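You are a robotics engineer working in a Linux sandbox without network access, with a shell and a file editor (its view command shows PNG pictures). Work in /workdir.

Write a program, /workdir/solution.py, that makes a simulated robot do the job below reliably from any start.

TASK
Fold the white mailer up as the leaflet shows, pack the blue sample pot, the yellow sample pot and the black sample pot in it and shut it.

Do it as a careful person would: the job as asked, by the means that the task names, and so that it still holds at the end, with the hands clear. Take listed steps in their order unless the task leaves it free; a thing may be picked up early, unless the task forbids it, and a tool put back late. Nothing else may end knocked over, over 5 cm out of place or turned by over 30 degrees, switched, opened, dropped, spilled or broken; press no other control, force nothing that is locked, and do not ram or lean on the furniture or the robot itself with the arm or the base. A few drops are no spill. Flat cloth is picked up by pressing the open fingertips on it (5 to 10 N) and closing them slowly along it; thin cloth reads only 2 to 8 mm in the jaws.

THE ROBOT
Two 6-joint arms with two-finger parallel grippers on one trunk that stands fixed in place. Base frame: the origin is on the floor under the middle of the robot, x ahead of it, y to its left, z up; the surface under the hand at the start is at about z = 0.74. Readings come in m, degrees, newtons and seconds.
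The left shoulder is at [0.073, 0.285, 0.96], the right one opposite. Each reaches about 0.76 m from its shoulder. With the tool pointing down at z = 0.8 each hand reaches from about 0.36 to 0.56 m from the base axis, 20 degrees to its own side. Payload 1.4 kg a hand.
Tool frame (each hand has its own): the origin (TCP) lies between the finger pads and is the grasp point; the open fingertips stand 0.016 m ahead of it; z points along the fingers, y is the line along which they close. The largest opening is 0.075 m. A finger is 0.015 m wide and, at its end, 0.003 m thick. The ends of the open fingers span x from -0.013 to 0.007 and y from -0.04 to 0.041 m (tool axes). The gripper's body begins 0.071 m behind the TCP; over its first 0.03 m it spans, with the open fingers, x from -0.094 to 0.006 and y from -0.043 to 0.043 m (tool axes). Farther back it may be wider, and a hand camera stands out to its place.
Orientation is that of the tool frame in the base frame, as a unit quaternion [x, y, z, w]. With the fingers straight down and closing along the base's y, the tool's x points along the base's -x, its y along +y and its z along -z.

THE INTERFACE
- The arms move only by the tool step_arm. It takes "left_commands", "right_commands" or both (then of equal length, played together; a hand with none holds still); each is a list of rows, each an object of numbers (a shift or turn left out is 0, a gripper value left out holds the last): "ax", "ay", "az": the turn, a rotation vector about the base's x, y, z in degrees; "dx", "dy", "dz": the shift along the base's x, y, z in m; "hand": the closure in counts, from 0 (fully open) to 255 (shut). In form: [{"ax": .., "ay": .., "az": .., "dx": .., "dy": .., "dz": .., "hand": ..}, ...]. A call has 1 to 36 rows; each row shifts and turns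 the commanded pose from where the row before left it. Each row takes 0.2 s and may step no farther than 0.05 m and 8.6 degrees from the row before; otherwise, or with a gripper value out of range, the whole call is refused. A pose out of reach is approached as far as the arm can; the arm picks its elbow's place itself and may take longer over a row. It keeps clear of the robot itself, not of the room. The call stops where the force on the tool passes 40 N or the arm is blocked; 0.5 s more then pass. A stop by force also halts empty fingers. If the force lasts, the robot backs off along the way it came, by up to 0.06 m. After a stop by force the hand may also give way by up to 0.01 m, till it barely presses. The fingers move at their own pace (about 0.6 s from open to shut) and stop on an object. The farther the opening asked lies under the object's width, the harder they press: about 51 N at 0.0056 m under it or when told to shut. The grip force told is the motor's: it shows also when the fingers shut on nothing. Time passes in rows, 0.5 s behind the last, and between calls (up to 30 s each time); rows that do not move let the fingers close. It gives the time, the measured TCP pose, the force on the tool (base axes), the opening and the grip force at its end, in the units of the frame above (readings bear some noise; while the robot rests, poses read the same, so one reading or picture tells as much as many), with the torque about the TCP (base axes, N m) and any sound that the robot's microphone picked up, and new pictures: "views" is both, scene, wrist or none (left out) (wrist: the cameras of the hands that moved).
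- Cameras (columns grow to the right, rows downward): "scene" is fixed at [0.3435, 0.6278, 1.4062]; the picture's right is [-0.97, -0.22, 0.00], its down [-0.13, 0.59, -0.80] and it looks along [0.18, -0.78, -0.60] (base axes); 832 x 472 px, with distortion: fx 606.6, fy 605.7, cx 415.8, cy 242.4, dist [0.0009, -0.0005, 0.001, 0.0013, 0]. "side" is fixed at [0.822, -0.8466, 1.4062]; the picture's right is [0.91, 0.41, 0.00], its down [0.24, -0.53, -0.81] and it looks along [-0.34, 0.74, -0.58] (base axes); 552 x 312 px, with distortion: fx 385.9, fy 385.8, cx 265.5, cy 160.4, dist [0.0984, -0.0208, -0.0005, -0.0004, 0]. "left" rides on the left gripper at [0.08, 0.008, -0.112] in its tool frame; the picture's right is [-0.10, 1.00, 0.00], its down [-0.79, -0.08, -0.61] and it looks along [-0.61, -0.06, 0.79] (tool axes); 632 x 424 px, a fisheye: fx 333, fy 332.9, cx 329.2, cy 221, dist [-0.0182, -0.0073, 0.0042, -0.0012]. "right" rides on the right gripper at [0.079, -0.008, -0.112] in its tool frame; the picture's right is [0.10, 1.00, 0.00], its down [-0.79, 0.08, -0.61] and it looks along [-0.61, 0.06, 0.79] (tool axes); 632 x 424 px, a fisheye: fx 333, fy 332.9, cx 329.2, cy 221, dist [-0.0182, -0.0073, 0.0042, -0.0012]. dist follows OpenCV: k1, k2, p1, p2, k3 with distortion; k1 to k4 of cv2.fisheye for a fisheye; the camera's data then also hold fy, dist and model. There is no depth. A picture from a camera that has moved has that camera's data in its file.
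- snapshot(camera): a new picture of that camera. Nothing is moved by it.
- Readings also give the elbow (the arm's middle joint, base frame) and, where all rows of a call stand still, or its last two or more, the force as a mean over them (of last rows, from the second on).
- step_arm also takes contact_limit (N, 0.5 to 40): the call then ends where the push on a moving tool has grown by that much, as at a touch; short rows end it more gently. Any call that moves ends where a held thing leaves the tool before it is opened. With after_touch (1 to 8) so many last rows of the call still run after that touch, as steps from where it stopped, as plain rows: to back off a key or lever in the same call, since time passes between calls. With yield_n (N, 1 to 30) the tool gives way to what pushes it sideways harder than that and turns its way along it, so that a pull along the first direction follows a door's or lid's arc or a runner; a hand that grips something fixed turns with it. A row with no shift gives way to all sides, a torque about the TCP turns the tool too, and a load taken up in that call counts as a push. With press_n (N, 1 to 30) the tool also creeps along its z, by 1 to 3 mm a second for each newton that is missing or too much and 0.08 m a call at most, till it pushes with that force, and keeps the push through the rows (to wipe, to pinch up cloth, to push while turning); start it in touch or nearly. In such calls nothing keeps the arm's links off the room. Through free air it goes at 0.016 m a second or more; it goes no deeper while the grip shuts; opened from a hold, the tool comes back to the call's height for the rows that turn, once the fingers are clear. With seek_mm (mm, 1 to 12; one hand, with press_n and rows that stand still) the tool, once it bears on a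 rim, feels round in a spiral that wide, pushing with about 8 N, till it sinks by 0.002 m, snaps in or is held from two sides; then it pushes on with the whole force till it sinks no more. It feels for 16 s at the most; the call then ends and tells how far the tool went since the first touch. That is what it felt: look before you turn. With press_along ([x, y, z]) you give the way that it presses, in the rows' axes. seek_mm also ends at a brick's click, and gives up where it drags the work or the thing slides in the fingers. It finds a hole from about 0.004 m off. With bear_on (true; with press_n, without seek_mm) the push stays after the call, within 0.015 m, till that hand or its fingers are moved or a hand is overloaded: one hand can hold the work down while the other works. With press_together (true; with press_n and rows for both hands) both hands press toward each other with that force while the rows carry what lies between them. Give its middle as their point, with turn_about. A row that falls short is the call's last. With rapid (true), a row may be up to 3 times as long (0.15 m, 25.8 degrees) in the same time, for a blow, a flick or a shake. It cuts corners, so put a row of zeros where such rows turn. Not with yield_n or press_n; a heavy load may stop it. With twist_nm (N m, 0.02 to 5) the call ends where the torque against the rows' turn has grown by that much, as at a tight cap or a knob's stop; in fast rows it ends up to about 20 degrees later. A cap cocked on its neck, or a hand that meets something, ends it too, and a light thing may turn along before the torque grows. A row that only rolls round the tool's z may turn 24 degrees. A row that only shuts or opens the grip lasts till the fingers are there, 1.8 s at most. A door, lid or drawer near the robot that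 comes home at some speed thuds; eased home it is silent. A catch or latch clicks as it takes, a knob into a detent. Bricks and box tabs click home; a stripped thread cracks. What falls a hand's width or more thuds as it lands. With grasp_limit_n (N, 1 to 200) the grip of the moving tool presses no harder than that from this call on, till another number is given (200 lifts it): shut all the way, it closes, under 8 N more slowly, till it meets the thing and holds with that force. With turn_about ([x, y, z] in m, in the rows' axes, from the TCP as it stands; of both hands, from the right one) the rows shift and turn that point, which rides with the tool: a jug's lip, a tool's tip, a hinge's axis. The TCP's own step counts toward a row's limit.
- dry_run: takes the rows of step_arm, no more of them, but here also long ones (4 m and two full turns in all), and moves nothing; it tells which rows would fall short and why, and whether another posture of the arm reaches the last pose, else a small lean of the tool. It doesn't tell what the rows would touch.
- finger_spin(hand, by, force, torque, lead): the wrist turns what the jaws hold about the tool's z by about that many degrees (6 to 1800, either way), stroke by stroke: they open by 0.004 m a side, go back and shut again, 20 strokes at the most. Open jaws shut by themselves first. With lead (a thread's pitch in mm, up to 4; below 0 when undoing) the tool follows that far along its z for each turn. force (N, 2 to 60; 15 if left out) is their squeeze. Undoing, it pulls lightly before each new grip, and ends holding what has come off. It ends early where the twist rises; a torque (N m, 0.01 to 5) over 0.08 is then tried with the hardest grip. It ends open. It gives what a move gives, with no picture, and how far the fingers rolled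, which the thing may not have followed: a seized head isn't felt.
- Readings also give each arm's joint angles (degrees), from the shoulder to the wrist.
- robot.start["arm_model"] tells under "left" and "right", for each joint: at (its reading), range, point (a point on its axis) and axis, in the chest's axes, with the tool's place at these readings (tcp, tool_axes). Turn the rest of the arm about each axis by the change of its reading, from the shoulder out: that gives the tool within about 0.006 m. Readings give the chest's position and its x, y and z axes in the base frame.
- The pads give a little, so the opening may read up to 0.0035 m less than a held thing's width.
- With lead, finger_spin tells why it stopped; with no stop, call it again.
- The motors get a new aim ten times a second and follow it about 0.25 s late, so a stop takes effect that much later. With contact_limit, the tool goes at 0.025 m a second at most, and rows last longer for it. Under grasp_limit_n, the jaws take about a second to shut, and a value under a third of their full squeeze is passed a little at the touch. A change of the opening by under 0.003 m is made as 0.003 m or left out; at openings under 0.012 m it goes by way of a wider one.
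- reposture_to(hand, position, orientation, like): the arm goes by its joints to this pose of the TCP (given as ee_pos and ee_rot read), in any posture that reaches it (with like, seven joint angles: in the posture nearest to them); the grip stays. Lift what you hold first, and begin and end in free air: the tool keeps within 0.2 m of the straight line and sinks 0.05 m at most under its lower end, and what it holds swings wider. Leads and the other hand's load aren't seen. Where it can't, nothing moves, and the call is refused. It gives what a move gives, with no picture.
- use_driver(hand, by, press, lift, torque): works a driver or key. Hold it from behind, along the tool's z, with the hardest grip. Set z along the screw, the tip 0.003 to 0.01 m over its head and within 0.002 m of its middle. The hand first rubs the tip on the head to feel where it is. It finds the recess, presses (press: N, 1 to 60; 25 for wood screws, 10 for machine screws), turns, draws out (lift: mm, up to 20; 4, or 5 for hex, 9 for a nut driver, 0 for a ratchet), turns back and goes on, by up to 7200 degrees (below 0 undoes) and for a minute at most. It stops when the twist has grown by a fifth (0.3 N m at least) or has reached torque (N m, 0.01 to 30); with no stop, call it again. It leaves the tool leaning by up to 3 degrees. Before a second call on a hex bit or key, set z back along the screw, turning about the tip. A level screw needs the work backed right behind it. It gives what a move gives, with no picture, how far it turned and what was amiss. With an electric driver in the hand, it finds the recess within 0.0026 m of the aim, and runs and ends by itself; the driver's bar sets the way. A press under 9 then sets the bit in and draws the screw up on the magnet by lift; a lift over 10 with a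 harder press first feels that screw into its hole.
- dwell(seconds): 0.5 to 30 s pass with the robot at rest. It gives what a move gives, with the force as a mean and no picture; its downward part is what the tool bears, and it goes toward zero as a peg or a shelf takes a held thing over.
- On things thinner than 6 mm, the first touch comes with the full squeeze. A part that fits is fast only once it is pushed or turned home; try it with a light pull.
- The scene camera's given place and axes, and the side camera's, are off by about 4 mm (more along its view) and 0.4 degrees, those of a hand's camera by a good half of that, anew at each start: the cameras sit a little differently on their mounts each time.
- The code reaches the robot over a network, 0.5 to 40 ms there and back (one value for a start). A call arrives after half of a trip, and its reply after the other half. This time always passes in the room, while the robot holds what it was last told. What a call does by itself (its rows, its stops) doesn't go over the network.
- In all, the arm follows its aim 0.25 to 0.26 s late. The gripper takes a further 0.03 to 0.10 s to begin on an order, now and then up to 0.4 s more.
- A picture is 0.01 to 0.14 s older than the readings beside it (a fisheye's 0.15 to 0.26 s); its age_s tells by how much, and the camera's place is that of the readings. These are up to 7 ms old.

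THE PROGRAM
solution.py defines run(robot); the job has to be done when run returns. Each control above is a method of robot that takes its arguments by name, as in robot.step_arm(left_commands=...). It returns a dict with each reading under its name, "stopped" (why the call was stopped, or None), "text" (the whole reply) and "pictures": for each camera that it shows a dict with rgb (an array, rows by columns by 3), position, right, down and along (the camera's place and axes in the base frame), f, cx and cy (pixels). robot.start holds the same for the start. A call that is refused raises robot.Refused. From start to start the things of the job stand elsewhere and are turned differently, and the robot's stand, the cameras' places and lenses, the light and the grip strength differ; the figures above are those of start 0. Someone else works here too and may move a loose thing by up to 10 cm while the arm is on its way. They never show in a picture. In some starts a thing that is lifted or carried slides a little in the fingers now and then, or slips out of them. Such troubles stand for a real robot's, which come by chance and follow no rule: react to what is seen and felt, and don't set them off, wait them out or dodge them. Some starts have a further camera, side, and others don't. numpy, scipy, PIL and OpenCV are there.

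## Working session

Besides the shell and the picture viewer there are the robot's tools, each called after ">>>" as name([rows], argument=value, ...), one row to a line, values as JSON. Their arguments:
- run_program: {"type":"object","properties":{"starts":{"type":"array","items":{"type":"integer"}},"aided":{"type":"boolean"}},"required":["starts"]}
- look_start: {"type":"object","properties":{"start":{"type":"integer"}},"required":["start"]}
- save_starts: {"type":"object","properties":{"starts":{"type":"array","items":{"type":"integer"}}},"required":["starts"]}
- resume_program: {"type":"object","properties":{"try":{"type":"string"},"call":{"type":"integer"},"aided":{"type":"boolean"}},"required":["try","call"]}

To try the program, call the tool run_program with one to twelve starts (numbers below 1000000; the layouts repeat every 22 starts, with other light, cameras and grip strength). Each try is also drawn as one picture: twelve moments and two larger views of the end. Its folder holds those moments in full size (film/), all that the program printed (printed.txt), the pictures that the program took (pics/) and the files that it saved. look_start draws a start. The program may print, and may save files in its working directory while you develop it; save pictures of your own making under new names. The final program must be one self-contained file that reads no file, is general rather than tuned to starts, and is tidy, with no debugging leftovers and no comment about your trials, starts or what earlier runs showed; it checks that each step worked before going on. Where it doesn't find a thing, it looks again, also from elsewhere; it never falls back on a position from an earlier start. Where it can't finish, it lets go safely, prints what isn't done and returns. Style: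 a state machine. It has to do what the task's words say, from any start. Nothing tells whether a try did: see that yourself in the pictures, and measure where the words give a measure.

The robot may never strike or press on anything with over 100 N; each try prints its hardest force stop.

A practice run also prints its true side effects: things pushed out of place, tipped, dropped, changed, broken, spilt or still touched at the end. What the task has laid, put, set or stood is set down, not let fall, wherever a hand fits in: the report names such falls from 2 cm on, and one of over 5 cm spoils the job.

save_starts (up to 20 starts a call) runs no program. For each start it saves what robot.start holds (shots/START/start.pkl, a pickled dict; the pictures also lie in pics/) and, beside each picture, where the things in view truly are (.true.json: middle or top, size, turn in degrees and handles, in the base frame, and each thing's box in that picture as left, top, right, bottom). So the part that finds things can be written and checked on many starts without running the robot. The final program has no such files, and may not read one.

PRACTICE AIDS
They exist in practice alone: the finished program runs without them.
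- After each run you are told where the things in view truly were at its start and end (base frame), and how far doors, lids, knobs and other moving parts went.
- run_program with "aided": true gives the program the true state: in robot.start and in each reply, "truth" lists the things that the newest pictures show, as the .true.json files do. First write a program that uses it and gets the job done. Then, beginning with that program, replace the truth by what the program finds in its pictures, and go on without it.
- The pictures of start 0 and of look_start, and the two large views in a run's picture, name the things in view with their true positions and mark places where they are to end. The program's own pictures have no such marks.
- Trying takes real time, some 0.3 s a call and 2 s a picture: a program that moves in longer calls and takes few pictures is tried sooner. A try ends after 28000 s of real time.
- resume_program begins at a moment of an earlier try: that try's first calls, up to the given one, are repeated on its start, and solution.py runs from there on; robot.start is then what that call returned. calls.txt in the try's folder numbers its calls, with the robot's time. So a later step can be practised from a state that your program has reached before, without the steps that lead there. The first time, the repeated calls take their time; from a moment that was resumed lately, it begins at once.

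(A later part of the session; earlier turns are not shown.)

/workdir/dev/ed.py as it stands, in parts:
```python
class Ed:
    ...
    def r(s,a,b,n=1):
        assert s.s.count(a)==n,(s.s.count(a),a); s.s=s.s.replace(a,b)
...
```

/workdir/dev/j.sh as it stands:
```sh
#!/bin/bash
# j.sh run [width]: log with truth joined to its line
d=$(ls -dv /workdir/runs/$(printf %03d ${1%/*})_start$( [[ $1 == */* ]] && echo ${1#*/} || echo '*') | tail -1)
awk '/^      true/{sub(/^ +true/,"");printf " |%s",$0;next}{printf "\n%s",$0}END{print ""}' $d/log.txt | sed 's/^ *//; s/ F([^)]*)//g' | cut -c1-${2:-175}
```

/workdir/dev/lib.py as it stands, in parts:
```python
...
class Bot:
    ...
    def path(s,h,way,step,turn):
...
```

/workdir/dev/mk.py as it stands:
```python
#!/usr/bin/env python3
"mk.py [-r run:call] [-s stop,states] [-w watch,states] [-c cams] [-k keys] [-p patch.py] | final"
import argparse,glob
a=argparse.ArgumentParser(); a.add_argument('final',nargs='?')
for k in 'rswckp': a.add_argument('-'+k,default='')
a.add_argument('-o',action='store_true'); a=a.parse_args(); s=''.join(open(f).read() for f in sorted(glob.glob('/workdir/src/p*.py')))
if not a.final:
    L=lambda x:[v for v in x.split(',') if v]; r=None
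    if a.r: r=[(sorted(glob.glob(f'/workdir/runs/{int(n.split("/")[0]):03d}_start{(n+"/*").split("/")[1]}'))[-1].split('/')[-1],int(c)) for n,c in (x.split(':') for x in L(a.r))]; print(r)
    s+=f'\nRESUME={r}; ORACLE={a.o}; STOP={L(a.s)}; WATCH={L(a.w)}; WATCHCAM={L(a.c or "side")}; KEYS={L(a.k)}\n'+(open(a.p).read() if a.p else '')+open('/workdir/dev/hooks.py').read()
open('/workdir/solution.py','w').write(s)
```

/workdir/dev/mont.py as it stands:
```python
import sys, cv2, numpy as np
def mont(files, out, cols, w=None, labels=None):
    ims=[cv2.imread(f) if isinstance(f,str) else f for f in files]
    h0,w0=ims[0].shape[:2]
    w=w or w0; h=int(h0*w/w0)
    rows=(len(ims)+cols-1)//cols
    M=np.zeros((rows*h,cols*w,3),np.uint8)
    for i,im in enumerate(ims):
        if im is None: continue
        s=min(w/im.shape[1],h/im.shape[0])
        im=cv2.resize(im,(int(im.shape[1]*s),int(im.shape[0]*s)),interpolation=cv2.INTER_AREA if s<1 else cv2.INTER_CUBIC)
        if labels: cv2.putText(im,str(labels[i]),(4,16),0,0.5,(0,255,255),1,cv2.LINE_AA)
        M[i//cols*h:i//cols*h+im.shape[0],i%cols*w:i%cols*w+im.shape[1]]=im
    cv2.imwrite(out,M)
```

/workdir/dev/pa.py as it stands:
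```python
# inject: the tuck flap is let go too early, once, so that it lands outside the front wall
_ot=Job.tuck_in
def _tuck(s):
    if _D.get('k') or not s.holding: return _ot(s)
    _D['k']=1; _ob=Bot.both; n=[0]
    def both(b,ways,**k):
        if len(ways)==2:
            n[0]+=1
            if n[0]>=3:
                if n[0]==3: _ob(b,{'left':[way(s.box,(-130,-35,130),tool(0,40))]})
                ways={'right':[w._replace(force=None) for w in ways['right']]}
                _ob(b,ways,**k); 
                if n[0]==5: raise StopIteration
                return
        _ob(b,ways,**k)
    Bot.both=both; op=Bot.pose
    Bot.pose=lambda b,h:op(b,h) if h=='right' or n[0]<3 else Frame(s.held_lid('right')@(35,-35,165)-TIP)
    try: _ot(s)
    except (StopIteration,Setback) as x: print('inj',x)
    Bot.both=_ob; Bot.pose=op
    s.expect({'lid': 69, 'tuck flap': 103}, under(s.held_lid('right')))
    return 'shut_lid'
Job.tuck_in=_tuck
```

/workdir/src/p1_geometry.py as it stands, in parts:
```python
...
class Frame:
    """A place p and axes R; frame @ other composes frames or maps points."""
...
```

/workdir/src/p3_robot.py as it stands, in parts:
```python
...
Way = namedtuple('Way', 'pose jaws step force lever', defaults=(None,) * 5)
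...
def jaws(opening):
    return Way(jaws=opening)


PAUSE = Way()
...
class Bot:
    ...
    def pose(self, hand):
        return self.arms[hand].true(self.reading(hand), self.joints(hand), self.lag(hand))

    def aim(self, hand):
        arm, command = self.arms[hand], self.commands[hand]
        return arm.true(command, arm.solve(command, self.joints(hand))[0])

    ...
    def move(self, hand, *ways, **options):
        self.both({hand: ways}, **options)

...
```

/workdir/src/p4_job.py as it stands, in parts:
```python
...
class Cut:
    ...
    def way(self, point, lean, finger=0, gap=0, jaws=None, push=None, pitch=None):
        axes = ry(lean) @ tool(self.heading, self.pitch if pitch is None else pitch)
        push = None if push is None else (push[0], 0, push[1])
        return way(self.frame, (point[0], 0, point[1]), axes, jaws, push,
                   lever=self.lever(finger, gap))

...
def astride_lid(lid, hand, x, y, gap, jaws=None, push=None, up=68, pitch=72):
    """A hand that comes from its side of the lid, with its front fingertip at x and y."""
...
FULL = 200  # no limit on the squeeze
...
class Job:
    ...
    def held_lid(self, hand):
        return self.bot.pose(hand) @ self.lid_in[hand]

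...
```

```bash
cd /workdir; for r in 88/1 89/1 86/0 86/2 86/14; do echo "=== $r"; dev/j.sh $r 200 | awk '/== tuck_in/{c++} /== shut_lid/{if(c)d++} c>=1 && !d' | grep -v '^$' | tail -9| head -9; done; ls runs | tail -20
```

```text
=== 88/1
#467 r(110 -6 127) o(112 68 -0.5) e(-5 -0 1) w2.7 | [32.  38.8 19.6] 0 l 0 tf 0 lW 104 rW 172
#469 r(58 -23 95) o(115 63 -59.4) e(-6 0 0) w2.7 | [33.7 41.  18.8] 0 l 58 tf 0 lW 103 rW 172
#471 l(-64 -33 147) o(0 9 0.4) e(1 1 -4) w0.0 | [-0.6  2.6 -0.4] 0 l 58 tf 0 lW 103 rW 172
#473 l(-71 -33 135) o(0 15 0.1) e(2 -0 12) w0.0 r(1 -66 94) o(97 62 -59.6) e(-5 1 -1) w2.7 | [-0.6  2.6 -0.3] 0 l 59 tf 12 lW 103 rW 172
#475 l(-62 -31 94) o(0 40 0.9) e(-12 2 4) w0.0 r(-0 -66 92) o(98 61 -60.7) e(12 -8 6) w2.8 | [-0.6  2.6 -0.3] 0 l 61 tf 87 lW 103 rW 172
#477 l(-50 -36 84) o(-0 50 -0.5) e(-17 -1 -10) w0.0 r(1 -66 93) o(98 62 -60.1) e(17 -10 10) w2.7 | [ 0.6  3.4 -0.6] 0 l 60 tf 115 lW 103 rW 172
#479 l(-49 -35 84) o(-0 50 0.1) e(-19 0 -15) w0.0 r(1 -66 94) o(98 62 -60.1) e(17 -10 10) w2.7 | [ 0.6  3.4 -0.6] 0 l 60 tf 115 lW 103 rW 172
#481 l(-52 -37 75) o(-0 50 -0.2) e(-18 1 -12) w0.0 r(-2 -67 83) o(99 59 -71.0) e(19 -11 12) w2.7 | [ 4.5  2.6 -1.5] 0 l 70 tf 112 lW 103 rW 172
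#483 l(-71 -33 79) o(0 50 0.1) e(3 1 -3) w0.0 r(0 -68 83) o(100 57 -72.0) e(-2 0 -1) w2.7 | [ 6.3  1.2 -1.6] 0 l 71 tf 103 lW 103 rW 172
=== 89/1
#777 r(-145 -409 158) o(-6 14 0.1) e(-5 1 -2) w75.0 | [ 1.8 11.4  2. ] 0 l 28 tf 43 lW 103 rW 104
STUCK take_lid it kept failing
#779 l(-63 312 220) o(-1 10 1.6) e(-2 2 -2) w74.6 | [ 1.8 11.4  2. ] 0 l 28 tf 43 lW 103 rW 104
#781 l(-65 315 221) o(1 8 2.5) e(-2 2 0) w74.6 | [ 1.8 11.4  2. ] 0 l 28 tf 43 lW 103 rW 104
#783 l(-46 309 163) o(-4 13 1.2) e(0 5 3) w74.6 | [ 1.8 11.4  2. ] 0 l 28 tf 43 lW 103 rW 104
#785 r(-165 -404 212) o(-6 12 0.2) e(-5 3 -3) w75.0 | [ 1.8 11.4  2.1] 0 l 28 tf 43 lW 103 rW 104
#787 r(-169 -404 212) o(-6 11 0.2) e(-4 0 -1) w75.0 | [ 1.8 11.4  2.1] 0 l 28 tf 43 lW 103 rW 104
#789 r(-145 -410 161) o(-7 14 -0.3) e(-4 -0 0) w75.0 | [ 1.8 11.4  2. ] 0 l 28 tf 43 lW 103 rW 104
#790 t=1115 real=659 end
=== 86/0
=== 86/2
=== 86/14
#554 r(118 13 129) o(104 71 0.8) e(0 -4 -1) w4.0
#555 r(62 2 98) o(105 69 -57.1) e(-1 -3 1) w4.0
#556 l(-64 -12 151) o(-0 9 -0.5) e(-0 2 1) w0.0
#557 l(-73 -12 135) o(-1 14 -0.3) e(0 -0 12) w0.0 r(1 -65 96) o(95 67 -57.9) e(-2 -3 -2) w4.0
#558 l(-58 -13 94) o(-0 40 0.8) e(-12 2 2) w0.0 r(0 -64 95) o(95 67 -58.8) e(16 -12 6) w4.0
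#559 l(-48 -19 90) o(-1 50 -0.7) e(-19 -1 -9) w0.0 r(1 -63 96) o(95 68 -58.4) e(22 -14 10) w4.0
#560 l(-47 -18 89) o(-1 49 -0.3) e(-23 -0 -12) w0.0 r(1 -63 96) o(95 68 -58.4) e(22 -14 10) w4.0
#561 l(-47 -18 73) o(-1 49 -0.2) e(-21 2 -13) w0.0 r(-0 -64 86) o(95 66 -69.2) e(25 -15 12) w4.0
#562 l(-77 -13 78) o(-1 49 -0.0) e(-2 1 -4) w0.0 r(-0 -67 85) o(95 66 -70.0) e(1 -3 1) w4.0
085_start6
085_start7
085_start8
085_start9
086_start1
086_start10
086_start12
086_start13
086_start14
086_start15
086_start16
086_start17
086_start18
086_start19
086_start20
086_start21
087_start1
088_start1
089_start1
090_start1ls: cannot access '/workdir/runs/086_start0': No such file or directory
awk: fatal: cannot open file `/log.txt' for reading: No such file or directory
ls: cannot access '/workdir/runs/086_start2': No such file or directory
awk: fatal: cannot open file `/log.txt' for reading: No such file or directory
```

```bash
cd /workdir; dev/j.sh 90 200 | awk '/== tuck_in/{c++} c>=4' | head -30; ls runs/090_start1 runs/090_start1/film; cat dev/sv.py | head -40
```

```text
#571 t=1043 real=511 == tuck_in right
#572 l(-127 313 161) o(0 15 -0.2) e(-1 -1 1) w75.0
#573 r(49 -29 142) o(106 72 -6.2) e(-1 -0 1) w6.3
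#574 r(-13 -42 104) o(110 66 -59.1) e(-4 -1 1) w6.2
#575 l(-66 -34 147) o(-0 9 0.4) e(-0 1 -4) w0.0
#576 l(-76 -31 120) o(-0 14 1.2) e(-2 1 -2) w0.0 r(-11 -46 104) o(97 66 -58.7) e(-4 0 1) w6.2
#577 l(-62 -26 99) o(-0 38 2.2) e(-18 6 -9) w0.0 r(-14 -45 103) o(97 67 -58.1) e(12 -7 10) w6.2
#578 l(-47 -31 99) o(0 50 1.2) e(-22 4 -14) w0.0 r(-11 -46 102) o(96 67 -58.1) e(19 -10 11) w6.3
#579 l(-46 -34 100) o(0 50 0.6) e(-22 2 -7) w0.0 r(-10 -46 102) o(97 66 -58.1) e(19 -10 11) w6.3
#580 l(-46 -31 70) o(0 50 0.7) e(-18 6 -11) w0.0 r(-13 -49 88) o(99 62 -70.0) e(22 -12 12) w6.2
#581 l(-75 -34 79) o(0 50 0.2) e(1 0 -3) w0.0 r(-13 -49 88) o(102 60 -71.3) e(-1 -2 0) w6.2
#581 t=1062 real=547 == shut_lid right
#582 l(-29 2 101) o(-0 15 0.2) e(3 -0 6) w0.0 | [12.9 -0.8 -6.6] 0 l 70 tf 103 lW 103 rW 172
#584 r(-26 -148 92) o(95 49 -71.2) e(-7 0 -7) w36.3 | [12.8 -1.8 -6.3] 0 l 71 tf 102 lW 103 rW 103
#586 l(-37 3 59) o(0 14 0.6) e(12 -10 18) w0.0 | [12.8 -1.8 -6.5] 0 l 91 tf 88 lW 103 rW 103
#589 l(-37 2 130) o(0 15 0.8) e(-0 1 -5) w0.0 | [12.8 -1.8 -6.5] 0 l 91 tf 88 lW 103 rW 103
#590 t=1080 real=572 == check right
#592 l(-58 159 190) o(-70 28 0.4) e(1 -0 0) w75.0 r(-117 -130 186) o(51 27 -0.1) e(-7 0 -4) w75.0
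#594 look (455 49 3) moved(13 -1 -7) sup 0.83 err[-0.3 -0.5  0.5] l 91/91 lbe 90/0 lW 84/103 lwt 103/82 liw 84/97 rfe 90/0 rbe 90/0 rW 99/103 row 103/90 rwt 95/81 riw 82/98
MISFIT lW 84/103 row 103/90 
#595 l(-110 315 160) o(-3 15 -0.1) e(-0 -2 0) w75.0 r(-154 -399 155) o(-2 14 -0.2) e(-8 3 -5) w75.0
DONE
#595 t=1092 real=580 end
runs/090_start1:
calls.txt
film
film.png
log.txt
pics
printed.txt
shots2.pkl
solution.py
states.pkl

runs/090_start1/film:
00_697s.png
01_775s.png
02_800s.png
03_812s.png
04_884s.png
05_890s.png
06_950s.png
07_977s.png
08_990s.png
09_1065s.png
10_1071s.png
11_1093s.png
"sv.py RUN n0[-n1] ... [-t true|fit|model|none] : montage of saved shots"
import sys,pickle,glob
import numpy as np
exec(open('/workdir/src/p1_geometry.py').read()+open('/workdir/src/p2_vision.py').read())
np.set_printoptions(precision=1,suppress=True,linewidth=200)
sys.path.insert(0,'/workdir/dev')
from mont import mont
def rundir(r):
    n,_,s=r.partition('/'); return sorted(glob.glob(f'/workdir/runs/{int(n):03d}_start{s or "*"}'))[-1]
def shots(r): return pickle.load(open(rundir(r)+'/shots2.pkl','rb'))
def pic(s):
    L=dict(s['lens'],rgb=cv2.imdecode(s['lens']['rgb'],1)); return Picture(L,Frame(*s['pose']),s['pivot'],s['spread'],s['obstacles'])
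def ml(t): return t and Mailer(Frame(t[0],t[1]),t[2])
def overlay(p,m,reach=2):
    im=p.lens['rgb'][...,::-1].copy()
    if m is None: return im
    P,pan,g,f=p.measure(m,reach)
    for q,x in zip(p.project(P),f): cv2.circle(im,tuple((q*16).astype(int)),16,(0,255,0) if abs(x)<1.5 else (0,0,255),-1,cv2.LINE_AA,4)
    return im
if __name__=='__main__':
    import argparse
    a=argparse.ArgumentParser(); a.add_argument('run'); a.add_argument('ns',nargs='*'); a.add_argument('-t',default='none'); a.add_argument('-c',type=int,default=2); a.add_argument('-w',type=int,default=632); a.add_argument('-k',default=''); a.add_argument('-z',default='')
    a=a.parse_args(); S=shots(a.run); R=[[int(v) for v in (n.split('-')*2)[:2]] for n in a.ns]
    ims=[];lab=[]
    for i,s in enumerate(S):
        if any(l<=s['n']<=h for l,h in R) and (not a.k or s['cam'] in a.k.split(',')):
            p=pic(s); m=None
            if a.t=='fit': m=ml(next((x['fit'] for x in S[i:i+10] if 'fit' in x),None))
            elif a.t!='none': m=ml(s[a.t])
            im=overlay(p,m)
            if a.z:
                M=ml(s['model']); z=[float(v) for v in a.z.split(',')]; c=p.project(M.pose@np.array(z[:3])); w=z[3]
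                im=cv2.getRectSubPix(im,(int(w),int(w*.7)),tuple(map(float,c)))
            ims.append(im); lab.append(f"{s['n']} {s['cam']}")
    print(lab); mont(ims,'/workdir/dev/m1.png',a.c,a.w,lab)
```

```bash
cd /workdir; cat dev/ed.py; python3 - <<'E'
import sys; sys.path.insert(0,'dev')
from ed import Ed
with Ed('p3_robot') as e:
    e.r('''    def relax(self, hand):''','''    def make_up(self, hand, target):
        """Aims past a waypoint by as much as friction has kept the hand from it."""
        for _ in range(2):
            miss = target.pose.p - self.pose(hand).p
            if np.linalg.norm(miss) > 4:
                self.move(hand, Way(Frame(miss) @ self.aim(hand)), PAUSE, step=6)

    def relax(self, hand):''')
with Ed('p4_job') as e:
    e.r('''        self.bot.move('right', jaws(14), PAUSE,
                      astride_lid(self.held_lid('left'), 'right', 51, 63, 14, up=66), PAUSE,
                      step=8, squeeze=FULL)
''','''        # A deeper or higher grip would stand in the tuck flap's way.
        grip = astride_lid(self.held_lid('left'), 'right', 51, 62, 14, up=66)
        self.bot.move('right', jaws(14), PAUSE, grip, PAUSE, step=8, squeeze=FULL)
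        self.bot.make_up('right', grip)
''')
E
python3 dev/mk.py -r 86/1:400 -w shut_lid,tuck_in -c scene -k l,tf,lW,rW -p dev/pa.py
```

```text
class Ed:
    def __init__(s,f='p4_job'): s.f=f'/workdir/src/{f}.py'; s.s=open(s.f).read()
    def __enter__(s): return s
    def __exit__(s,t,*a):
        if t is None: open(s.f,'w').write(s.s)
    def r(s,a,b,n=1):
        assert s.s.count(a)==n,(s.s.count(a),a); s.s=s.s.replace(a,b)
    def span(s,name):
        import re
        m=re.search(rf'^( *)def {name}\(',s.s,re.M); i=m.start(); ind=len(m[1])
        e=re.search(rf'\n\n+ {{0,{ind}}}[^ \n]',s.s[i:]); return i,(i+e.start()+1 if e else len(s.s))
    def d(s,name,text):
        i,j=s.span(name); s.s=s.s[:i]+text.lstrip('\n')+s.s[j:] if text else s.s[:i]+s.s[j+1:]
    def before(s,name,text):
        i,j=s.span(name); s.s=s.s[:i]+text.lstrip('\n')+'\n'+s.s[i:]
    def between(s,a,b,text):
        assert s.s.count(a)==1,(s.s.count(a),a); i=s.s.index(a); j=s.s.index(b,i); s.s=s.s[:i]+text+s.s[j:]
[('086_start1', 400)]
```

>>> resume_program(try="086_start1", call=400, aided=true)

```text
start 1: the program ran to its end; ended at 913 s after 124 calls; force stops 0; side effects: none; picture: runs/091_start1/film.png
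truly, at the start (base frame, m): white mailer middle [0.452, 0.123, 0.741], turned -71.0 degrees; blue sample pot middle [0.558, 0.372, 0.752], turned -11.0 degrees; white mailer inside top [0.456, 0.125, 0.743], turned -71.0 degrees; yellow sample pot middle [0.564, -0.135, 0.752], turned 113.0 degrees; black sample pot middle [0.472, -0.194, 0.752], turned -176.0 degrees; white mailer left front ear middle [0.326, 0.203, 0.741], turned to -0.0 degrees (shut 90.0, open 0.0); white mailer left wall top middle [0.399, 0.274, 0.741], turned to 0.0 degrees (shut 90.0, open 0.0); white mailer left outer wall middle [0.41, 0.241, 0.741], turned to 0.0 degrees (shut 90.0, open 0.0); white mailer left inner wall middle [0.387, 0.306, 0.741], turned to 0.0 degrees (shut 90.0, open 0.0); white mailer front wall middle [0.365, 0.092, 0.741], turned to 0.0 degrees (shut 90.0, open 0.0); white mailer left back ear middle [0.499, 0.264, 0.741], turned to 0.0 degrees (shut 90.0, open 0.0); white mailer back wall middle [0.54, 0.154, 0.741], turned to -0.0 degrees (shut 90.0, open 0.0); white mailer right front ear middle [0.405, -0.018, 0.741], turned to -0.0 degrees (shut 90.0, open 0.0); white mailer left lid wing middle [0.592, 0.284, 0.741], turned to 0.0 degrees (shut 90.0, open 0.0); white mailer right outer wall middle [0.494, 0.005, 0.741], turned to 0.0 degrees (shut 90.0, open 0.0); white mailer lid middle [0.626, 0.185, 0.741], turned to -0.0 degrees (shut 90.0, open 0.0)
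truly, at the end (base frame, m): white mailer middle [0.444, 0.056, 0.741], turned -82.0 degrees; white mailer left wall top middle [0.431, 0.145, 0.805], turned to 82.1 degrees (shut 90.0, open 0.0); white mailer left outer wall middle [0.431, 0.149, 0.773], turned to 89.6 degrees (shut 90.0, open 0.0); white mailer left inner wall middle [0.432, 0.141, 0.774], turned to 97.2 degrees (shut 90.0, open 0.0); white mailer left lid wing middle [0.434, 0.132, 0.779], turned to 103.2 degrees (shut 90.0, open 0.0); white mailer lid middle [0.445, 0.056, 0.802], turned to 91.2 degrees (shut 90.0, open 0.0); white mailer front wall middle [0.383, 0.047, 0.773], turned to 89.3 degrees (shut 90.0, open 0.0); white mailer tuck flap middle [0.386, 0.048, 0.772], turned to 88.4 degrees (shut 90.0, open 0.0); white mailer right wall top middle [0.457, -0.033, 0.805], turned to 80.8 degrees (shut 90.0, open 0.0); white mailer right outer wall middle [0.458, -0.037, 0.773], turned to 89.6 degrees (shut 90.0, open 0.0); white mailer back wall middle [0.505, 0.065, 0.773], turned to 91.1 degrees (shut 90.0, open 0.0); white mailer right inner wall middle [0.457, -0.03, 0.775], turned to 98.4 degrees (shut 90.0, open 0.0); white mailer right lid wing middle [0.456, -0.02, 0.779], turned to 103.3 degrees (shut 90.0, open 0.0)
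truly, parts that move: white mailer left front ear turns from 90 (shut) to 0 (open) degrees: -0 at the start, -0 to 89.6 on the way, 89.5 at the end; white mailer left wall top turns from 90 (shut) to 0 (open) degrees: 0 at the start, 0 to 82.1 on the way, 82.1 at the end; white mailer left outer wall turns from 90 (shut) to 0 (open) degrees: 0 at the start, 0 to 89.6 on the way, 89.6 at the end; white mailer left inner wall turns from 90 (shut) to 0 (open) degrees: 0 at the start, 0 to 97.2 on the way, 97.2 at the end; white mailer front wall turns from 90 (shut) to 0 (open) degrees: 0 at the start, 0 to 90.3 on the way, 89.3 at the end; white mailer left back ear turns from 90 (shut) to 0 (open) degrees: 0 at the start, 0 to 0 on the way, 0 at the end; white mailer back wall turns from 90 (shut) to 0 (open) degrees: -0 at the start, -0 to 91.2 on the way, 91.1 at the end; white mailer right front ear turns from 90 (shut) to 0 (open) degrees: -0 at the start, -0 to -0 on the way, -0 at the end
DONE #524 t=913 real=328 end
```

```bash
cd /workdir; dev/j.sh 91 200 | awk '/== check_wings/{c++} c>=1' | grep -v '^$' | sed -n '1,12p;40,90p'
```

```text
#426 t=758 real=105 == check_wings right
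#427 r(53 -58 127) o(91 70 -0.8) e(-5 2 -2) w12.7
#428 r(53 -61 127) o(91 70 0.4) e(-10 2 -5) w12.7
#429 r(56 -61 127) o(91 70 1.0) e(-13 2 -7) w12.7
#430 r(56 -61 128) o(91 70 0.8) e(-12 2 -6) w4.3
#431 r(53 -60 128) o(92 70 -0.4) e(-2 1 1) w4.3
#432 l(56 146 143) o(-91 56 -1.0) e(1 -1 -4) w25.9
#433 r(50 -61 127) o(92 70 -1.1) e(-3 0 -1) w4.2
#434 l(-89 143 192) o(-56 28 -0.0) e(5 1 1) w75.0
#436 look (388 6 -5) moved(1 -1 -1) sup 0.78 err[-0.7  0.6 -0.2] lbe 90/0 lW 105/104 lwt 98/82 liw 85/97 rfe 90/0 rbe 90/0 rW 174/172 rwt 91/81 riw 86/98
#436 t=772 real=131 == tuck_in right
#437 l(-89 345 158) o(5 15 -0.3) e(0 -1 -2) w75.0 | [-0.7  0.6 -0.3] 0 l 1 tf 0 lW 104 rW 172
#477 l(0 45 103) o(-92 70 56.3) e(2 2 1) w6.9 r(-11 -39 104) o(91 72 -58.5) e(-7 1 2) w7.8
#478 l(0 45 103) o(-92 70 56.3) e(2 2 1) w6.9
#479 l(1 45 103) o(-92 70 56.6) e(0 1 -0) w6.9
#480 r(-11 -39 104) o(91 72 -58.5) e(-7 1 2) w7.8
#481 r(-15 -39 103) o(91 70 -59.3) e(-4 -1 -0) w7.8
#481 t=843 real=229 == check_wings right
#482 r(-12 -52 102) o(91 71 -58.3) e(-11 9 4) w14.1
#483 r(-2 -61 98) o(91 72 -57.6) e(-12 10 4) w14.1
#484 r(-0 -61 101) o(91 72 -58.1) e(-10 10 6) w5.7
#485 r(-5 -58 100) o(92 71 -59.2) e(-4 2 0) w5.7
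#486 l(-14 152 107) o(-90 55 55.6) e(1 2 -0) w25.8
#487 r(47 -59 135) o(90 72 -4.6) e(-4 1 3) w5.7
#488 l(-58 161 191) o(-69 28 0.1) e(2 1 0) w74.6
#490 look (434 44 6) moved(7 -8 -3) sup 0.77 err[0.3 3.9 0.1] tf 51/33 lbe 90/0 lW 104/103 lwt 102/82 liw 87/97 rfe 90/0 rbe 90/0 rW 173/172 rwt 92/81 riw 83/98
MISFIT tf 51/33 
#490 t=862 real=256 == tuck_in right
#491 l(-71 325 158) o(-6 15 -0.1) e(-2 -0 -2) w74.6 | [0.3 3.9 0.1] 0 l 6 tf 33 lW 103 rW 172
#493 r(61 -44 134) o(100 72 -5.1) e(-4 -3 1) w5.7 | [6.3 3.3 4.2] 0 l 6 tf 33 lW 103 rW 172
#495 r(8 -47 101) o(104 65 -57.2) e(-4 -1 2) w5.7 | [6.5 5.3 4.9] 0 l 56 tf 33 lW 103 rW 172
#497 l(-66 -33 147) o(-0 9 0.1) e(-0 2 -3) w0.0 | [-0.   0.4 -0.7] 0 l 56 tf 33 lW 103 rW 172
#499 l(-71 -29 122) o(0 14 0.8) e(2 2 -1) w0.0 r(-5 -51 101) o(98 65 -57.1) e(-4 -1 1) w5.7 | [-0.   0.4 -0.7] 0 l 57 tf 44 lW 103 rW 172
#501 l(-63 -28 99) o(0 39 1.4) e(-14 4 -7) w0.0 r(-7 -51 99) o(98 66 -56.8) e(12 -9 8) w5.9 | [ 0.2  1.4 -0.7] 0 l 58 tf 83 lW 103 rW 172
#503 l(-49 -35 98) o(-0 49 -0.1) e(-20 -0 -12) w0.0 r(-7 -51 99) o(98 66 -56.8) e(17 -10 11) w5.7 | [ 0.2  1.4 -1.3] 0 l 58 tf 110 lW 103 rW 172
#505 l(-48 -37 96) o(-1 50 -0.7) e(-20 -2 -9) w0.0 r(-7 -51 99) o(98 66 -56.8) e(17 -10 11) w5.7 | [ 0.2  1.4 -1.3] 0 l 58 tf 114 lW 103 rW 172
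#507 l(-50 -35 70) o(-0 50 -0.0) e(-18 3 -12) w0.0 r(-10 -50 88) o(102 62 -68.3) e(19 -10 14) w5.7 | [ 3.3  1.8 -2.2] 0 l 68 tf 115 lW 103 rW 172
#509 l(-71 -33 79) o(0 50 -0.3) e(3 1 -2) w0.0 r(-8 -51 88) o(103 60 -69.8) e(-2 -0 2) w5.7 | [ 6.1  0.2 -2.8] 0 l 68 tf 103 lW 103 rW 172
#510 t=882 real=294 == shut_lid right
#511 l(-26 2 101) o(0 15 -0.3) e(5 -0 6) w0.0 | [ 6.8  0.1 -1.2] 0 l 69 tf 103 lW 103 rW 172
#513 r(-26 -149 93) o(93 51 -70.7) e(-8 1 -6) w35.7 | [ 6.8  0.1 -1.9] 0 l 69 tf 103 lW 103 rW 103
#515 l(-35 4 60) o(0 14 0.3) e(13 -9 18) w0.0 | [ 5.8  0.2 -1.7] 0 l 91 tf 88 lW 103 rW 103
#518 l(-34 5 131) o(1 15 0.3) e(2 4 -5) w0.0 | [ 5.8  0.2 -1.7] 0 l 91 tf 88 lW 103 rW 103
#519 t=900 real=319 == check right
#521 l(-54 161 189) o(-70 28 0.1) e(3 0 -1) w75.0 r(-117 -129 185) o(50 27 -0.2) e(-6 -0 -4) w74.8
#523 look (446 52 8) moved(7 1 -2) sup 0.83 err[-1.1 -0.4  0.2] l 91/91 lbe 90/0 lW 99/103 lwt 102/82 liw 85/97 rfe 90/0 rbe 90/0 rW 72/103 rwt 97/81 riw 83/98
MISFIT rW 72/103 
#524 l(-70 322 158) o(-9 15 -0.2) e(-1 0 -1) w75.0 r(-181 -388 153) o(-8 14 0.1) e(-5 2 -6) w74.8
DONE
#524 t=913 real=328 end
```

```bash
cd /workdir; python3 dev/mk.py -w shut_lid -c scene -k l,tf,lW,rW
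```

```text
(no output)
```

>>> run_program(starts=[44,45,46,47,48,49,50,51,52,53,61,62], aided=true)

```text
start 44: the program ran to its end; ended at 823 s after 446 calls; force stops 0; side effects: none; picture: runs/092_start44/film.png
truly, at the start (base frame, m): white mailer middle [0.417, -0.103, 0.741], turned 61.0 degrees; blue sample pot middle [0.444, 0.148, 0.752], turned -98.0 degrees; white mailer inside top [0.414, -0.101, 0.743], turned 61.0 degrees; yellow sample pot middle [0.41, -0.456, 0.752], turned -54.0 degrees; black sample pot middle [0.498, -0.32, 0.752], turned -34.0 degrees; white mailer lid middle [0.255, -0.015, 0.741], turned to -0.0 degrees (shut 90.0, open 0.0); white mailer back wall middle [0.336, -0.058, 0.741], turned to -0.0 degrees (shut 90.0, open 0.0); white mailer right lid wing middle [0.305, 0.079, 0.741], turned to 0.0 degrees (shut 90.0, open 0.0); white mailer left inner wall middle [0.325, -0.273, 0.741], turned to 0.0 degrees (shut 90.0, open 0.0); white mailer tuck flap middle [0.178, 0.027, 0.741], turned to -0.0 degrees (shut 90.0, open 0.0); white mailer left wall top middle [0.341, -0.243, 0.741], turned to 0.0 degrees (shut 90.0, open 0.0); white mailer right back ear middle [0.393, 0.044, 0.741], turned to 0.0 degrees (shut 90.0, open 0.0); white mailer left lid wing middle [0.204, -0.107, 0.741], turned to 0.0 degrees (shut 90.0, open 0.0); white mailer left outer wall middle [0.358, -0.213, 0.741], turned to 0.0 degrees (shut 90.0, open 0.0); white mailer left front ear middle [0.442, -0.25, 0.741], turned to -0.0 degrees (shut 90.0, open 0.0); white mailer left back ear middle [0.281, -0.162, 0.741], turned to 0.0 degrees (shut 90.0, open 0.0)
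truly, at the end (base frame, m): white mailer middle [0.446, 0.052, 0.741], turned -82.0 degrees; blue sample pot middle [0.456, 0.083, 0.755], turned -66.0 degrees; white mailer inside top [0.45, 0.053, 0.743], turned -82.0 degrees; yellow sample pot middle [0.473, 0.029, 0.755], turned -22.0 degrees; black sample pot middle [0.422, 0.048, 0.755], turned -20.0 degrees; white mailer left wall top middle [0.435, 0.142, 0.805], turned to 81.6 degrees (shut 90.0, open 0.0); white mailer left front ear middle [0.4, 0.137, 0.772], turned to 89.5 degrees (shut 90.0, open 0.0); white mailer left outer wall middle [0.434, 0.145, 0.773], turned to 89.6 degrees (shut 90.0, open 0.0); white mailer left inner wall middle [0.435, 0.138, 0.774], turned to 97.6 degrees (shut 90.0, open 0.0); white mailer left lid wing middle [0.437, 0.128, 0.779], turned to 103.2 degrees (shut 90.0, open 0.0); white mailer left back ear middle [0.468, 0.146, 0.771], turned to 89.6 degrees (shut 90.0, open 0.0); white mailer lid middle [0.447, 0.052, 0.802], turned to 91.0 degrees (shut 90.0, open 0.0); white mailer front wall middle [0.385, 0.044, 0.773], turned to 89.2 degrees (shut 90.0, open 0.0); white mailer tuck flap middle [0.388, 0.044, 0.772], turned to 88.6 degrees (shut 90.0, open 0.0); white mailer right wall top middle [0.458, -0.037, 0.805], turned to 80.3 degrees (shut 90.0, open 0.0); white mailer right outer wall middle [0.459, -0.04, 0.773], turned to 89.6 degrees (shut 90.0, open 0.0)
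truly, parts that move: white mailer lid turns from 90 (shut) to 0 (open) degrees: -0 at the start, -0.8 to 91 on the way, 91 at the end; white mailer back wall turns from 90 (shut) to 0 (open) degrees: -0 at the start, -0.4 to 91.2 on the way, 91.2 at the end; white mailer right lid wing turns from 90 (shut) to 0 (open) degrees: 0 at the start, -1.1 to 172 on the way, 103.3 at the end; white mailer left inner wall turns from 90 (shut) to 0 (open) degrees: 0 at the start, 0 to 109.3 on the way, 97.6 at the end; white mailer tuck flap turns from 90 (shut) to 0 (open) degrees: -0 at the start, -0 to 115.2 on the way, 88.6 at the end; white mailer left wall top turns from 90 (shut) to 0 (open) degrees: 0 at the start, 0 to 98.1 on the way, 81.6 at the end; white mailer right back ear turns from 90 (shut) to 0 (open) degrees: 0 at the start, 0 to 153.9 on the way, 89.6 at the end; white mailer left lid wing turns from 90 (shut) to 0 (open) degrees: 0 at the start, 0 to 172 on the way, 103.2 at the end
DONE #446 t=823 real=1088 end

start 45: the program ran to its end; ended at 821 s after 447 calls; force stops 0; side effects: none; picture: runs/092_start45/film.png
truly, at the start (base frame, m): white mailer middle [0.452, 0.123, 0.741], turned -71.0 degrees; blue sample pot middle [0.558, 0.372, 0.752], turned -11.0 degrees; white mailer inside top [0.456, 0.125, 0.743], turned -71.0 degrees; yellow sample pot middle [0.564, -0.135, 0.752], turned 113.0 degrees; black sample pot middle [0.472, -0.194, 0.752], turned -176.0 degrees; white mailer left front ear middle [0.326, 0.203, 0.741], turned to -0.0 degrees (shut 90.0, open 0.0); white mailer left wall top middle [0.399, 0.274, 0.741], turned to 0.0 degrees (shut 90.0, open 0.0); white mailer left outer wall middle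 [0.41, 0.241, 0.741], turned to 0.0 degrees (shut 90.0, open 0.0); white mailer left inner wall middle [0.387, 0.306, 0.741], turned to 0.0 degrees (shut 90.0, open 0.0); white mailer left back ear middle [0.499, 0.264, 0.741], turned to 0.0 degrees (shut 90.0, open 0.0); white mailer front wall middle [0.365, 0.092, 0.741], turned to 0.0 degrees (shut 90.0, open 0.0); white mailer back wall middle [0.54, 0.154, 0.741], turned to -0.0 degrees (shut 90.0, open 0.0); white mailer left lid wing middle [0.592, 0.284, 0.741], turned to 0.0 degrees (shut 90.0, open 0.0); white mailer right front ear middle [0.405, -0.018, 0.741], turned to -0.0 degrees (shut 90.0, open 0.0); white mailer right outer wall middle [0.494, 0.005, 0.741], turned to 0.0 degrees (shut 90.0, open 0.0); white mailer lid middle [0.626, 0.185, 0.741], turned to -0.0 degrees (shut 90.0, open 0.0)
truly, at the end (base frame, m): white mailer middle [0.445, 0.044, 0.741], turned -81.0 degrees; blue sample pot middle [0.454, 0.074, 0.755], turned -9.0 degrees; white mailer inside top [0.449, 0.045, 0.743], turned -81.0 degrees; yellow sample pot middle [0.468, 0.016, 0.755], turned 105.0 degrees; black sample pot middle [0.42, 0.036, 0.755], turned -179.0 degrees; white mailer left wall top middle [0.431, 0.133, 0.805], turned to 81.9 degrees (shut 90.0, open 0.0); white mailer left front ear middle [0.397, 0.128, 0.772], turned to 89.5 degrees (shut 90.0, open 0.0); white mailer left outer wall middle [0.43, 0.136, 0.773], turned to 89.6 degrees (shut 90.0, open 0.0); white mailer left inner wall middle [0.431, 0.129, 0.774], turned to 97.4 degrees (shut 90.0, open 0.0); white mailer left lid wing middle [0.433, 0.12, 0.779], turned to 103.2 degrees (shut 90.0, open 0.0); white mailer left back ear middle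 [0.464, 0.139, 0.771], turned to 89.6 degrees (shut 90.0, open 0.0); white mailer lid middle [0.446, 0.044, 0.802], turned to 91.1 degrees (shut 90.0, open 0.0); white mailer front wall middle [0.384, 0.034, 0.773], turned to 89.2 degrees (shut 90.0, open 0.0); white mailer tuck flap middle [0.387, 0.035, 0.772], turned to 88.5 degrees (shut 90.0, open 0.0); white mailer right front ear middle [0.426, -0.05, 0.772], turned to 89.5 degrees (shut 90.0, open 0.0); white mailer right wall top middle [0.46, -0.045, 0.805], turned to 80.3 degrees (shut 90.0, open 0.0)
truly, parts that move: white mailer left front ear turns from 90 (shut) to 0 (open) degrees: -0 at the start, -27.8 to 150.4 on the way, 89.5 at the end; white mailer left wall top turns from 90 (shut) to 0 (open) degrees: 0 at the start, -0.1 to 98.1 on the way, 81.9 at the end; white mailer left outer wall turns from 90 (shut) to 0 (open) degrees: 0 at the start, 0 to 90.4 on the way, 89.6 at the end; white mailer left inner wall turns from 90 (shut) to 0 (open) degrees: 0 at the start, 0 to 110.9 on the way, 97.4 at the end; white mailer left back ear turns from 90 (shut) to 0 (open) degrees: 0 at the start, 0 to 153.4 on the way, 89.6 at the end; white mailer front wall turns from 90 (shut) to 0 (open) degrees: 0 at the start, 0 to 148 on the way, 89.2 at the end; white mailer back wall turns from 90 (shut) to 0 (open) degrees: -0 at the start, -0.4 to 91.2 on the way, 91.2 at the end; white mailer left lid wing turns from 90 (shut) to 0 (open) degrees: 0 at the start, 0 to 172 on the way, 103.2 at the end
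DONE #447 t=821 real=1079 end

start 46: the program ran to its end; ended at 1000 s after 566 calls; force stops 0; side effects: none; picture: runs/092_start46/film.png
truly, at the start (base frame, m): white mailer middle [0.322, 0.064, 0.741], turned -87.0 degrees; blue sample pot middle [0.557, 0.288, 0.752], turned 170.0 degrees; white mailer inside top [0.326, 0.065, 0.743], turned -87.0 degrees; yellow sample pot middle [0.468, -0.166, 0.752], turned -47.0 degrees; black sample pot middle [0.585, -0.104, 0.752], turned 18.0 degrees; white mailer left outer wall middle [0.315, 0.189, 0.741], turned to 0.0 degrees (shut 90.0, open 0.0); white mailer left wall top middle [0.313, 0.224, 0.741], turned to 0.0 degrees (shut 90.0, open 0.0); white mailer left front ear middle [0.224, 0.176, 0.741], turned to -0.0 degrees (shut 90.0, open 0.0); white mailer left inner wall middle [0.311, 0.258, 0.741], turned to 0.0 degrees (shut 90.0, open 0.0); white mailer left back ear middle [0.407, 0.187, 0.741], turned to 0.0 degrees (shut 90.0, open 0.0); white mailer front wall middle [0.23, 0.059, 0.741], turned to 0.0 degrees (shut 90.0, open 0.0); white mailer back wall middle [0.415, 0.07, 0.741], turned to -0.0 degrees (shut 90.0, open 0.0); white mailer left lid wing middle [0.501, 0.18, 0.741], turned to 0.0 degrees (shut 90.0, open 0.0); white mailer right outer wall middle [0.329, -0.06, 0.741], turned to 0.0 degrees (shut 90.0, open 0.0); white mailer right front ear middle [0.237, -0.058, 0.741], turned to -0.0 degrees (shut 90.0, open 0.0); white mailer lid middle [0.506, 0.075, 0.741], turned to -0.0 degrees (shut 90.0, open 0.0)
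truly, at the end (base frame, m): white mailer middle [0.44, 0.04, 0.741], turned -81.0 degrees; blue sample pot middle [0.453, 0.071, 0.755], turned -178.0 degrees; white mailer inside top [0.444, 0.04, 0.743], turned -81.0 degrees; yellow sample pot middle [0.45, 0.012, 0.755], turned -59.0 degrees; black sample pot middle [0.407, 0.034, 0.755], turned 7.0 degrees; white mailer left wall top middle [0.426, 0.129, 0.805], turned to 81.1 degrees (shut 90.0, open 0.0); white mailer left front ear middle [0.392, 0.124, 0.772], turned to 89.5 degrees (shut 90.0, open 0.0); white mailer left outer wall middle [0.426, 0.132, 0.773], turned to 89.6 degrees (shut 90.0, open 0.0); white mailer left inner wall middle [0.427, 0.125, 0.775], turned to 98.1 degrees (shut 90.0, open 0.0); white mailer left lid wing middle [0.429, 0.115, 0.779], turned to 103.2 degrees (shut 90.0, open 0.0); white mailer left back ear middle [0.459, 0.134, 0.771], turned to 89.6 degrees (shut 90.0, open 0.0); white mailer lid middle [0.44, 0.04, 0.802], turned to 91.1 degrees (shut 90.0, open 0.0); white mailer front wall middle [0.378, 0.03, 0.773], turned to 89.2 degrees (shut 90.0, open 0.0); white mailer tuck flap middle [0.381, 0.031, 0.772], turned to 88.5 degrees (shut 90.0, open 0.0); white mailer right front ear middle [0.419, -0.055, 0.772], turned to 89.5 degrees (shut 90.0, open 0.0); white mailer right wall top middle [0.453, -0.05, 0.805], turned to 81.4 degrees (shut 90.0, open 0.0)
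truly, parts that move: white mailer left outer wall turns from 90 (shut) to 0 (open) degrees: 0 at the start, 0 to 90.4 on the way, 89.6 at the end; white mailer left wall top turns from 90 (shut) to 0 (open) degrees: 0 at the start, -0.1 to 97.9 on the way, 81.1 at the end; white mailer left front ear turns from 90 (shut) to 0 (open) degrees: -0 at the start, -26.3 to 150.9 on the way, 89.5 at the end; white mailer left inner wall turns from 90 (shut) to 0 (open) degrees: 0 at the start, -0.1 to 110.2 on the way, 98.1 at the end; white mailer left back ear turns from 90 (shut) to 0 (open) degrees: 0 at the start, 0 to 153.7 on the way, 89.6 at the end; white mailer front wall turns from 90 (shut) to 0 (open) degrees: 0 at the start, 0 to 147.5 on the way, 89.2 at the end; white mailer back wall turns from 90 (shut) to 0 (open) degrees: -0 at the start, -0.5 to 91.2 on the way, 91.2 at the end; white mailer left lid wing turns from 90 (shut) to 0 (open) degrees: 0 at the start, 0 to 172 on the way, 103.2 at the end
DONE #566 t=1000 real=1316 end

start 47: the program ran to its end; ended at 848 s after 473 calls; force stops 0; side effects: none; picture: runs/092_start47/film.png
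truly, at the start (base frame, m): white mailer middle [0.448, -0.006, 0.741], turned -110.0 degrees; blue sample pot middle [0.448, 0.297, 0.752], turned 18.0 degrees; white mailer inside top [0.452, -0.007, 0.743], turned -110.0 degrees; yellow sample pot middle [0.303, -0.274, 0.752], turned -103.0 degrees; black sample pot middle [0.512, -0.209, 0.752], turned 41.0 degrees; white mailer right front ear middle [0.322, -0.084, 0.741], turned to -0.0 degrees (shut 90.0, open 0.0); white mailer front wall middle [0.361, 0.026, 0.741], turned to 0.0 degrees (shut 90.0, open 0.0); white mailer right wall top middle [0.393, -0.156, 0.741], turned to 0.0 degrees (shut 90.0, open 0.0); white mailer right outer wall middle [0.405, -0.123, 0.741], turned to 0.0 degrees (shut 90.0, open 0.0); white mailer right inner wall middle [0.381, -0.188, 0.741], turned to 0.0 degrees (shut 90.0, open 0.0); white mailer left front ear middle [0.402, 0.136, 0.741], turned to -0.0 degrees (shut 90.0, open 0.0); white mailer left outer wall middle [0.491, 0.112, 0.741], turned to 0.0 degrees (shut 90.0, open 0.0); white mailer right back ear middle [0.494, -0.148, 0.741], turned to 0.0 degrees (shut 90.0, open 0.0); white mailer left wall top middle [0.503, 0.144, 0.741], turned to 0.0 degrees (shut 90.0, open 0.0); white mailer left inner wall middle [0.515, 0.177, 0.741], turned to 0.0 degrees (shut 90.0, open 0.0); white mailer back wall middle [0.536, -0.038, 0.741], turned to -0.0 degrees (shut 90.0, open 0.0)
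truly, at the end (base frame, m): white mailer middle [0.448, 0.059, 0.741], turned -81.0 degrees; blue sample pot middle [0.46, 0.092, 0.755], turned 31.0 degrees; white mailer inside top [0.452, 0.06, 0.743], turned -81.0 degrees; white mailer left wall top middle [0.434, 0.148, 0.805], turned to 81.3 degrees (shut 90.0, open 0.0); white mailer left front ear middle [0.4, 0.143, 0.772], turned to 89.5 degrees (shut 90.0, open 0.0); white mailer left outer wall middle [0.434, 0.152, 0.773], turned to 89.6 degrees (shut 90.0, open 0.0); white mailer left inner wall middle [0.435, 0.145, 0.775], turned to 98.0 degrees (shut 90.0, open 0.0); white mailer left lid wing middle [0.437, 0.135, 0.779], turned to 103.2 degrees (shut 90.0, open 0.0); white mailer left back ear middle [0.467, 0.154, 0.771], turned to 89.6 degrees (shut 90.0, open 0.0); white mailer lid middle [0.449, 0.059, 0.802], turned to 91.1 degrees (shut 90.0, open 0.0); white mailer front wall middle [0.387, 0.05, 0.773], turned to 89.2 degrees (shut 90.0, open 0.0); white mailer tuck flap middle [0.39, 0.05, 0.772], turned to 88.5 degrees (shut 90.0, open 0.0); white mailer right front ear middle [0.429, -0.035, 0.772], turned to 89.5 degrees (shut 90.0, open 0.0); white mailer right wall top middle [0.463, -0.03, 0.805], turned to 82.6 degrees (shut 90.0, open 0.0); white mailer right outer wall middle [0.463, -0.033, 0.773], turned to 89.6 degrees (shut 90.0, open 0.0); white mailer back wall middle [0.509, 0.069, 0.773], turned to 91.1 degrees (shut 90.0, open 0.0)
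truly, parts that move: white mailer right front ear turns from 90 (shut) to 0 (open) degrees: -0 at the start, -25.1 to 150.7 on the way, 89.5 at the end; white mailer front wall turns from 90 (shut) to 0 (open) degrees: 0 at the start, 0 to 147.1 on the way, 89.2 at the end; white mailer right wall top turns from 90 (shut) to 0 (open) degrees: 0 at the start, -0.1 to 98.3 on the way, 82.6 at the end; white mailer right outer wall turns from 90 (shut) to 0 (open) degrees: 0 at the start, 0 to 90.4 on the way, 89.6 at the end; white mailer right inner wall turns from 90 (shut) to 0 (open) degrees: 0 at the start, 0 to 107.2 on the way, 96.7 at the end; white mailer left front ear turns from 90 (shut) to 0 (open) degrees: -0 at the start, -25.1 to 148.4 on the way, 89.5 at the end; white mailer left outer wall turns from 90 (shut) to 0 (open) degrees: 0 at the start, 0 to 90.4 on the way, 89.6 at the end; white mailer right back ear turns from 90 (shut) to 0 (open) degrees: 0 at the start, 0 to 153.2 on the way, 89.6 at the end
DONE #473 t=848 real=1132 end

start 48: the program ran to its end; ended at 871 s after 477 calls; force stops 1, the hardest at 40 N; side effects: none; picture: runs/092_start48/film.png
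truly, at the start (base frame, m): white mailer middle [0.427, -0.021, 0.741], turned -105.0 degrees; blue sample pot middle [0.575, 0.373, 0.752], turned 164.0 degrees; white mailer inside top [0.431, -0.022, 0.743], turned -105.0 degrees; yellow sample pot middle [0.455, -0.353, 0.752], turned 140.0 degrees; black sample pot middle [0.515, -0.263, 0.752], turned 137.0 degrees; white mailer left front ear middle [0.369, 0.116, 0.741], turned to -0.0 degrees (shut 90.0, open 0.0); white mailer front wall middle [0.338, 0.003, 0.741], turned to 0.0 degrees (shut 90.0, open 0.0); white mailer left outer wall middle [0.459, 0.1, 0.741], turned to 0.0 degrees (shut 90.0, open 0.0); white mailer left wall top middle [0.468, 0.133, 0.741], turned to 0.0 degrees (shut 90.0, open 0.0); white mailer left inner wall middle [0.477, 0.166, 0.741], turned to 0.0 degrees (shut 90.0, open 0.0); white mailer right front ear middle [0.308, -0.111, 0.741], turned to -0.0 degrees (shut 90.0, open 0.0); white mailer left back ear middle [0.546, 0.069, 0.741], turned to 0.0 degrees (shut 90.0, open 0.0); white mailer back wall middle [0.517, -0.045, 0.741], turned to -0.0 degrees (shut 90.0, open 0.0); white mailer right outer wall middle [0.395, -0.142, 0.741], turned to 0.0 degrees (shut 90.0, open 0.0); white mailer right wall top middle [0.386, -0.176, 0.741], turned to 0.0 degrees (shut 90.0, open 0.0); white mailer right back ear middle [0.486, -0.158, 0.741], turned to 0.0 degrees (shut 90.0, open 0.0)
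truly, at the end (base frame, m): white mailer middle [0.449, 0.057, 0.741], turned -80.0 degrees; blue sample pot middle [0.46, 0.089, 0.755], turned 168.0 degrees; white mailer inside top [0.453, 0.058, 0.743], turned -80.0 degrees; yellow sample pot middle [0.468, 0.031, 0.755], turned 156.0 degrees; black sample pot middle [0.423, 0.051, 0.755], turned 144.0 degrees; white mailer left wall top middle [0.433, 0.146, 0.805], turned to 80.8 degrees (shut 90.0, open 0.0); white mailer left front ear middle [0.399, 0.14, 0.772], turned to 89.5 degrees (shut 90.0, open 0.0); white mailer left outer wall middle [0.433, 0.149, 0.773], turned to 89.6 degrees (shut 90.0, open 0.0); white mailer left inner wall middle [0.434, 0.142, 0.775], turned to 98.5 degrees (shut 90.0, open 0.0); white mailer left lid wing middle [0.436, 0.133, 0.779], turned to 103.2 degrees (shut 90.0, open 0.0); white mailer left back ear middle [0.466, 0.152, 0.771], turned to 89.6 degrees (shut 90.0, open 0.0); white mailer lid middle [0.449, 0.057, 0.802], turned to 91.1 degrees (shut 90.0, open 0.0); white mailer front wall middle [0.388, 0.047, 0.773], turned to 89.2 degrees (shut 90.0, open 0.0); white mailer tuck flap middle [0.391, 0.047, 0.772], turned to 88.5 degrees (shut 90.0, open 0.0); white mailer right front ear middle [0.43, -0.037, 0.772], turned to 89.5 degrees (shut 90.0, open 0.0); white mailer right wall top middle [0.464, -0.031, 0.805], turned to 80.4 degrees (shut 90.0, open 0.0)
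truly, parts that move: white mailer left front ear turns from 90 (shut) to 0 (open) degrees: -0 at the start, -27.2 to 147.5 on the way, 89.5 at the end; white mailer front wall turns from 90 (shut) to 0 (open) degrees: 0 at the start, 0 to 147.8 on the way, 89.2 at the end; white mailer left outer wall turns from 90 (shut) to 0 (open) degrees: 0 at the start, 0 to 90.4 on the way, 89.6 at the end; white mailer left wall top turns from 90 (shut) to 0 (open) degrees: 0 at the start, 0 to 97.6 on the way, 80.8 at the end; white mailer left inner wall turns from 90 (shut) to 0 (open) degrees: 0 at the start, 0 to 110.5 on the way, 98.5 at the end; white mailer right front ear turns from 90 (shut) to 0 (open) degrees: -0 at the start, -27.2 to 150.7 on the way, 89.5 at the end; white mailer left back ear turns from 90 (shut) to 0 (open) degrees: 0 at the start, 0 to 154.9 on the way, 89.6 at the end; white mailer back wall turns from 90 (shut) to 0 (open) degrees: -0 at the start, -0.2 to 91.2 on the way, 91.2 at the end
DONE #477 t=871 real=1112 end

start 49: the program ran to its end; ended at 845 s after 480 calls; force stops 0; side effects: none; picture: runs/092_start49/film.png
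truly, at the start (base frame, m): white mailer middle [0.441, 0.146, 0.741], turned 99.0 degrees; blue sample pot middle [0.616, 0.36, 0.752], turned 133.0 degrees; white mailer inside top [0.437, 0.145, 0.743], turned 99.0 degrees; yellow sample pot middle [0.573, -0.091, 0.752], turned -118.0 degrees; black sample pot middle [0.513, -0.16, 0.752], turned 1.0 degrees; white mailer right back ear middle [0.332, 0.247, 0.741], turned to 0.0 degrees (shut 90.0, open 0.0); white mailer right lid wing middle [0.242, 0.221, 0.741], turned to 0.0 degrees (shut 90.0, open 0.0); white mailer right outer wall middle [0.422, 0.269, 0.741], turned to 0.0 degrees (shut 90.0, open 0.0); white mailer right wall top middle [0.416, 0.304, 0.741], turned to 0.0 degrees (shut 90.0, open 0.0); white mailer back wall middle [0.349, 0.131, 0.741], turned to -0.0 degrees (shut 90.0, open 0.0); white mailer right inner wall middle [0.411, 0.337, 0.741], turned to 0.0 degrees (shut 90.0, open 0.0); white mailer lid middle [0.259, 0.117, 0.741], turned to -0.0 degrees (shut 90.0, open 0.0); white mailer right front ear middle [0.513, 0.276, 0.741], turned to -0.0 degrees (shut 90.0, open 0.0); white mailer tuck flap middle [0.172, 0.103, 0.741], turned to -0.0 degrees (shut 90.0, open 0.0); white mailer front wall middle [0.533, 0.16, 0.741], turned to 0.0 degrees (shut 90.0, open 0.0); white mailer left back ear middle [0.369, 0.015, 0.741], turned to 0.0 degrees (shut 90.0, open 0.0)
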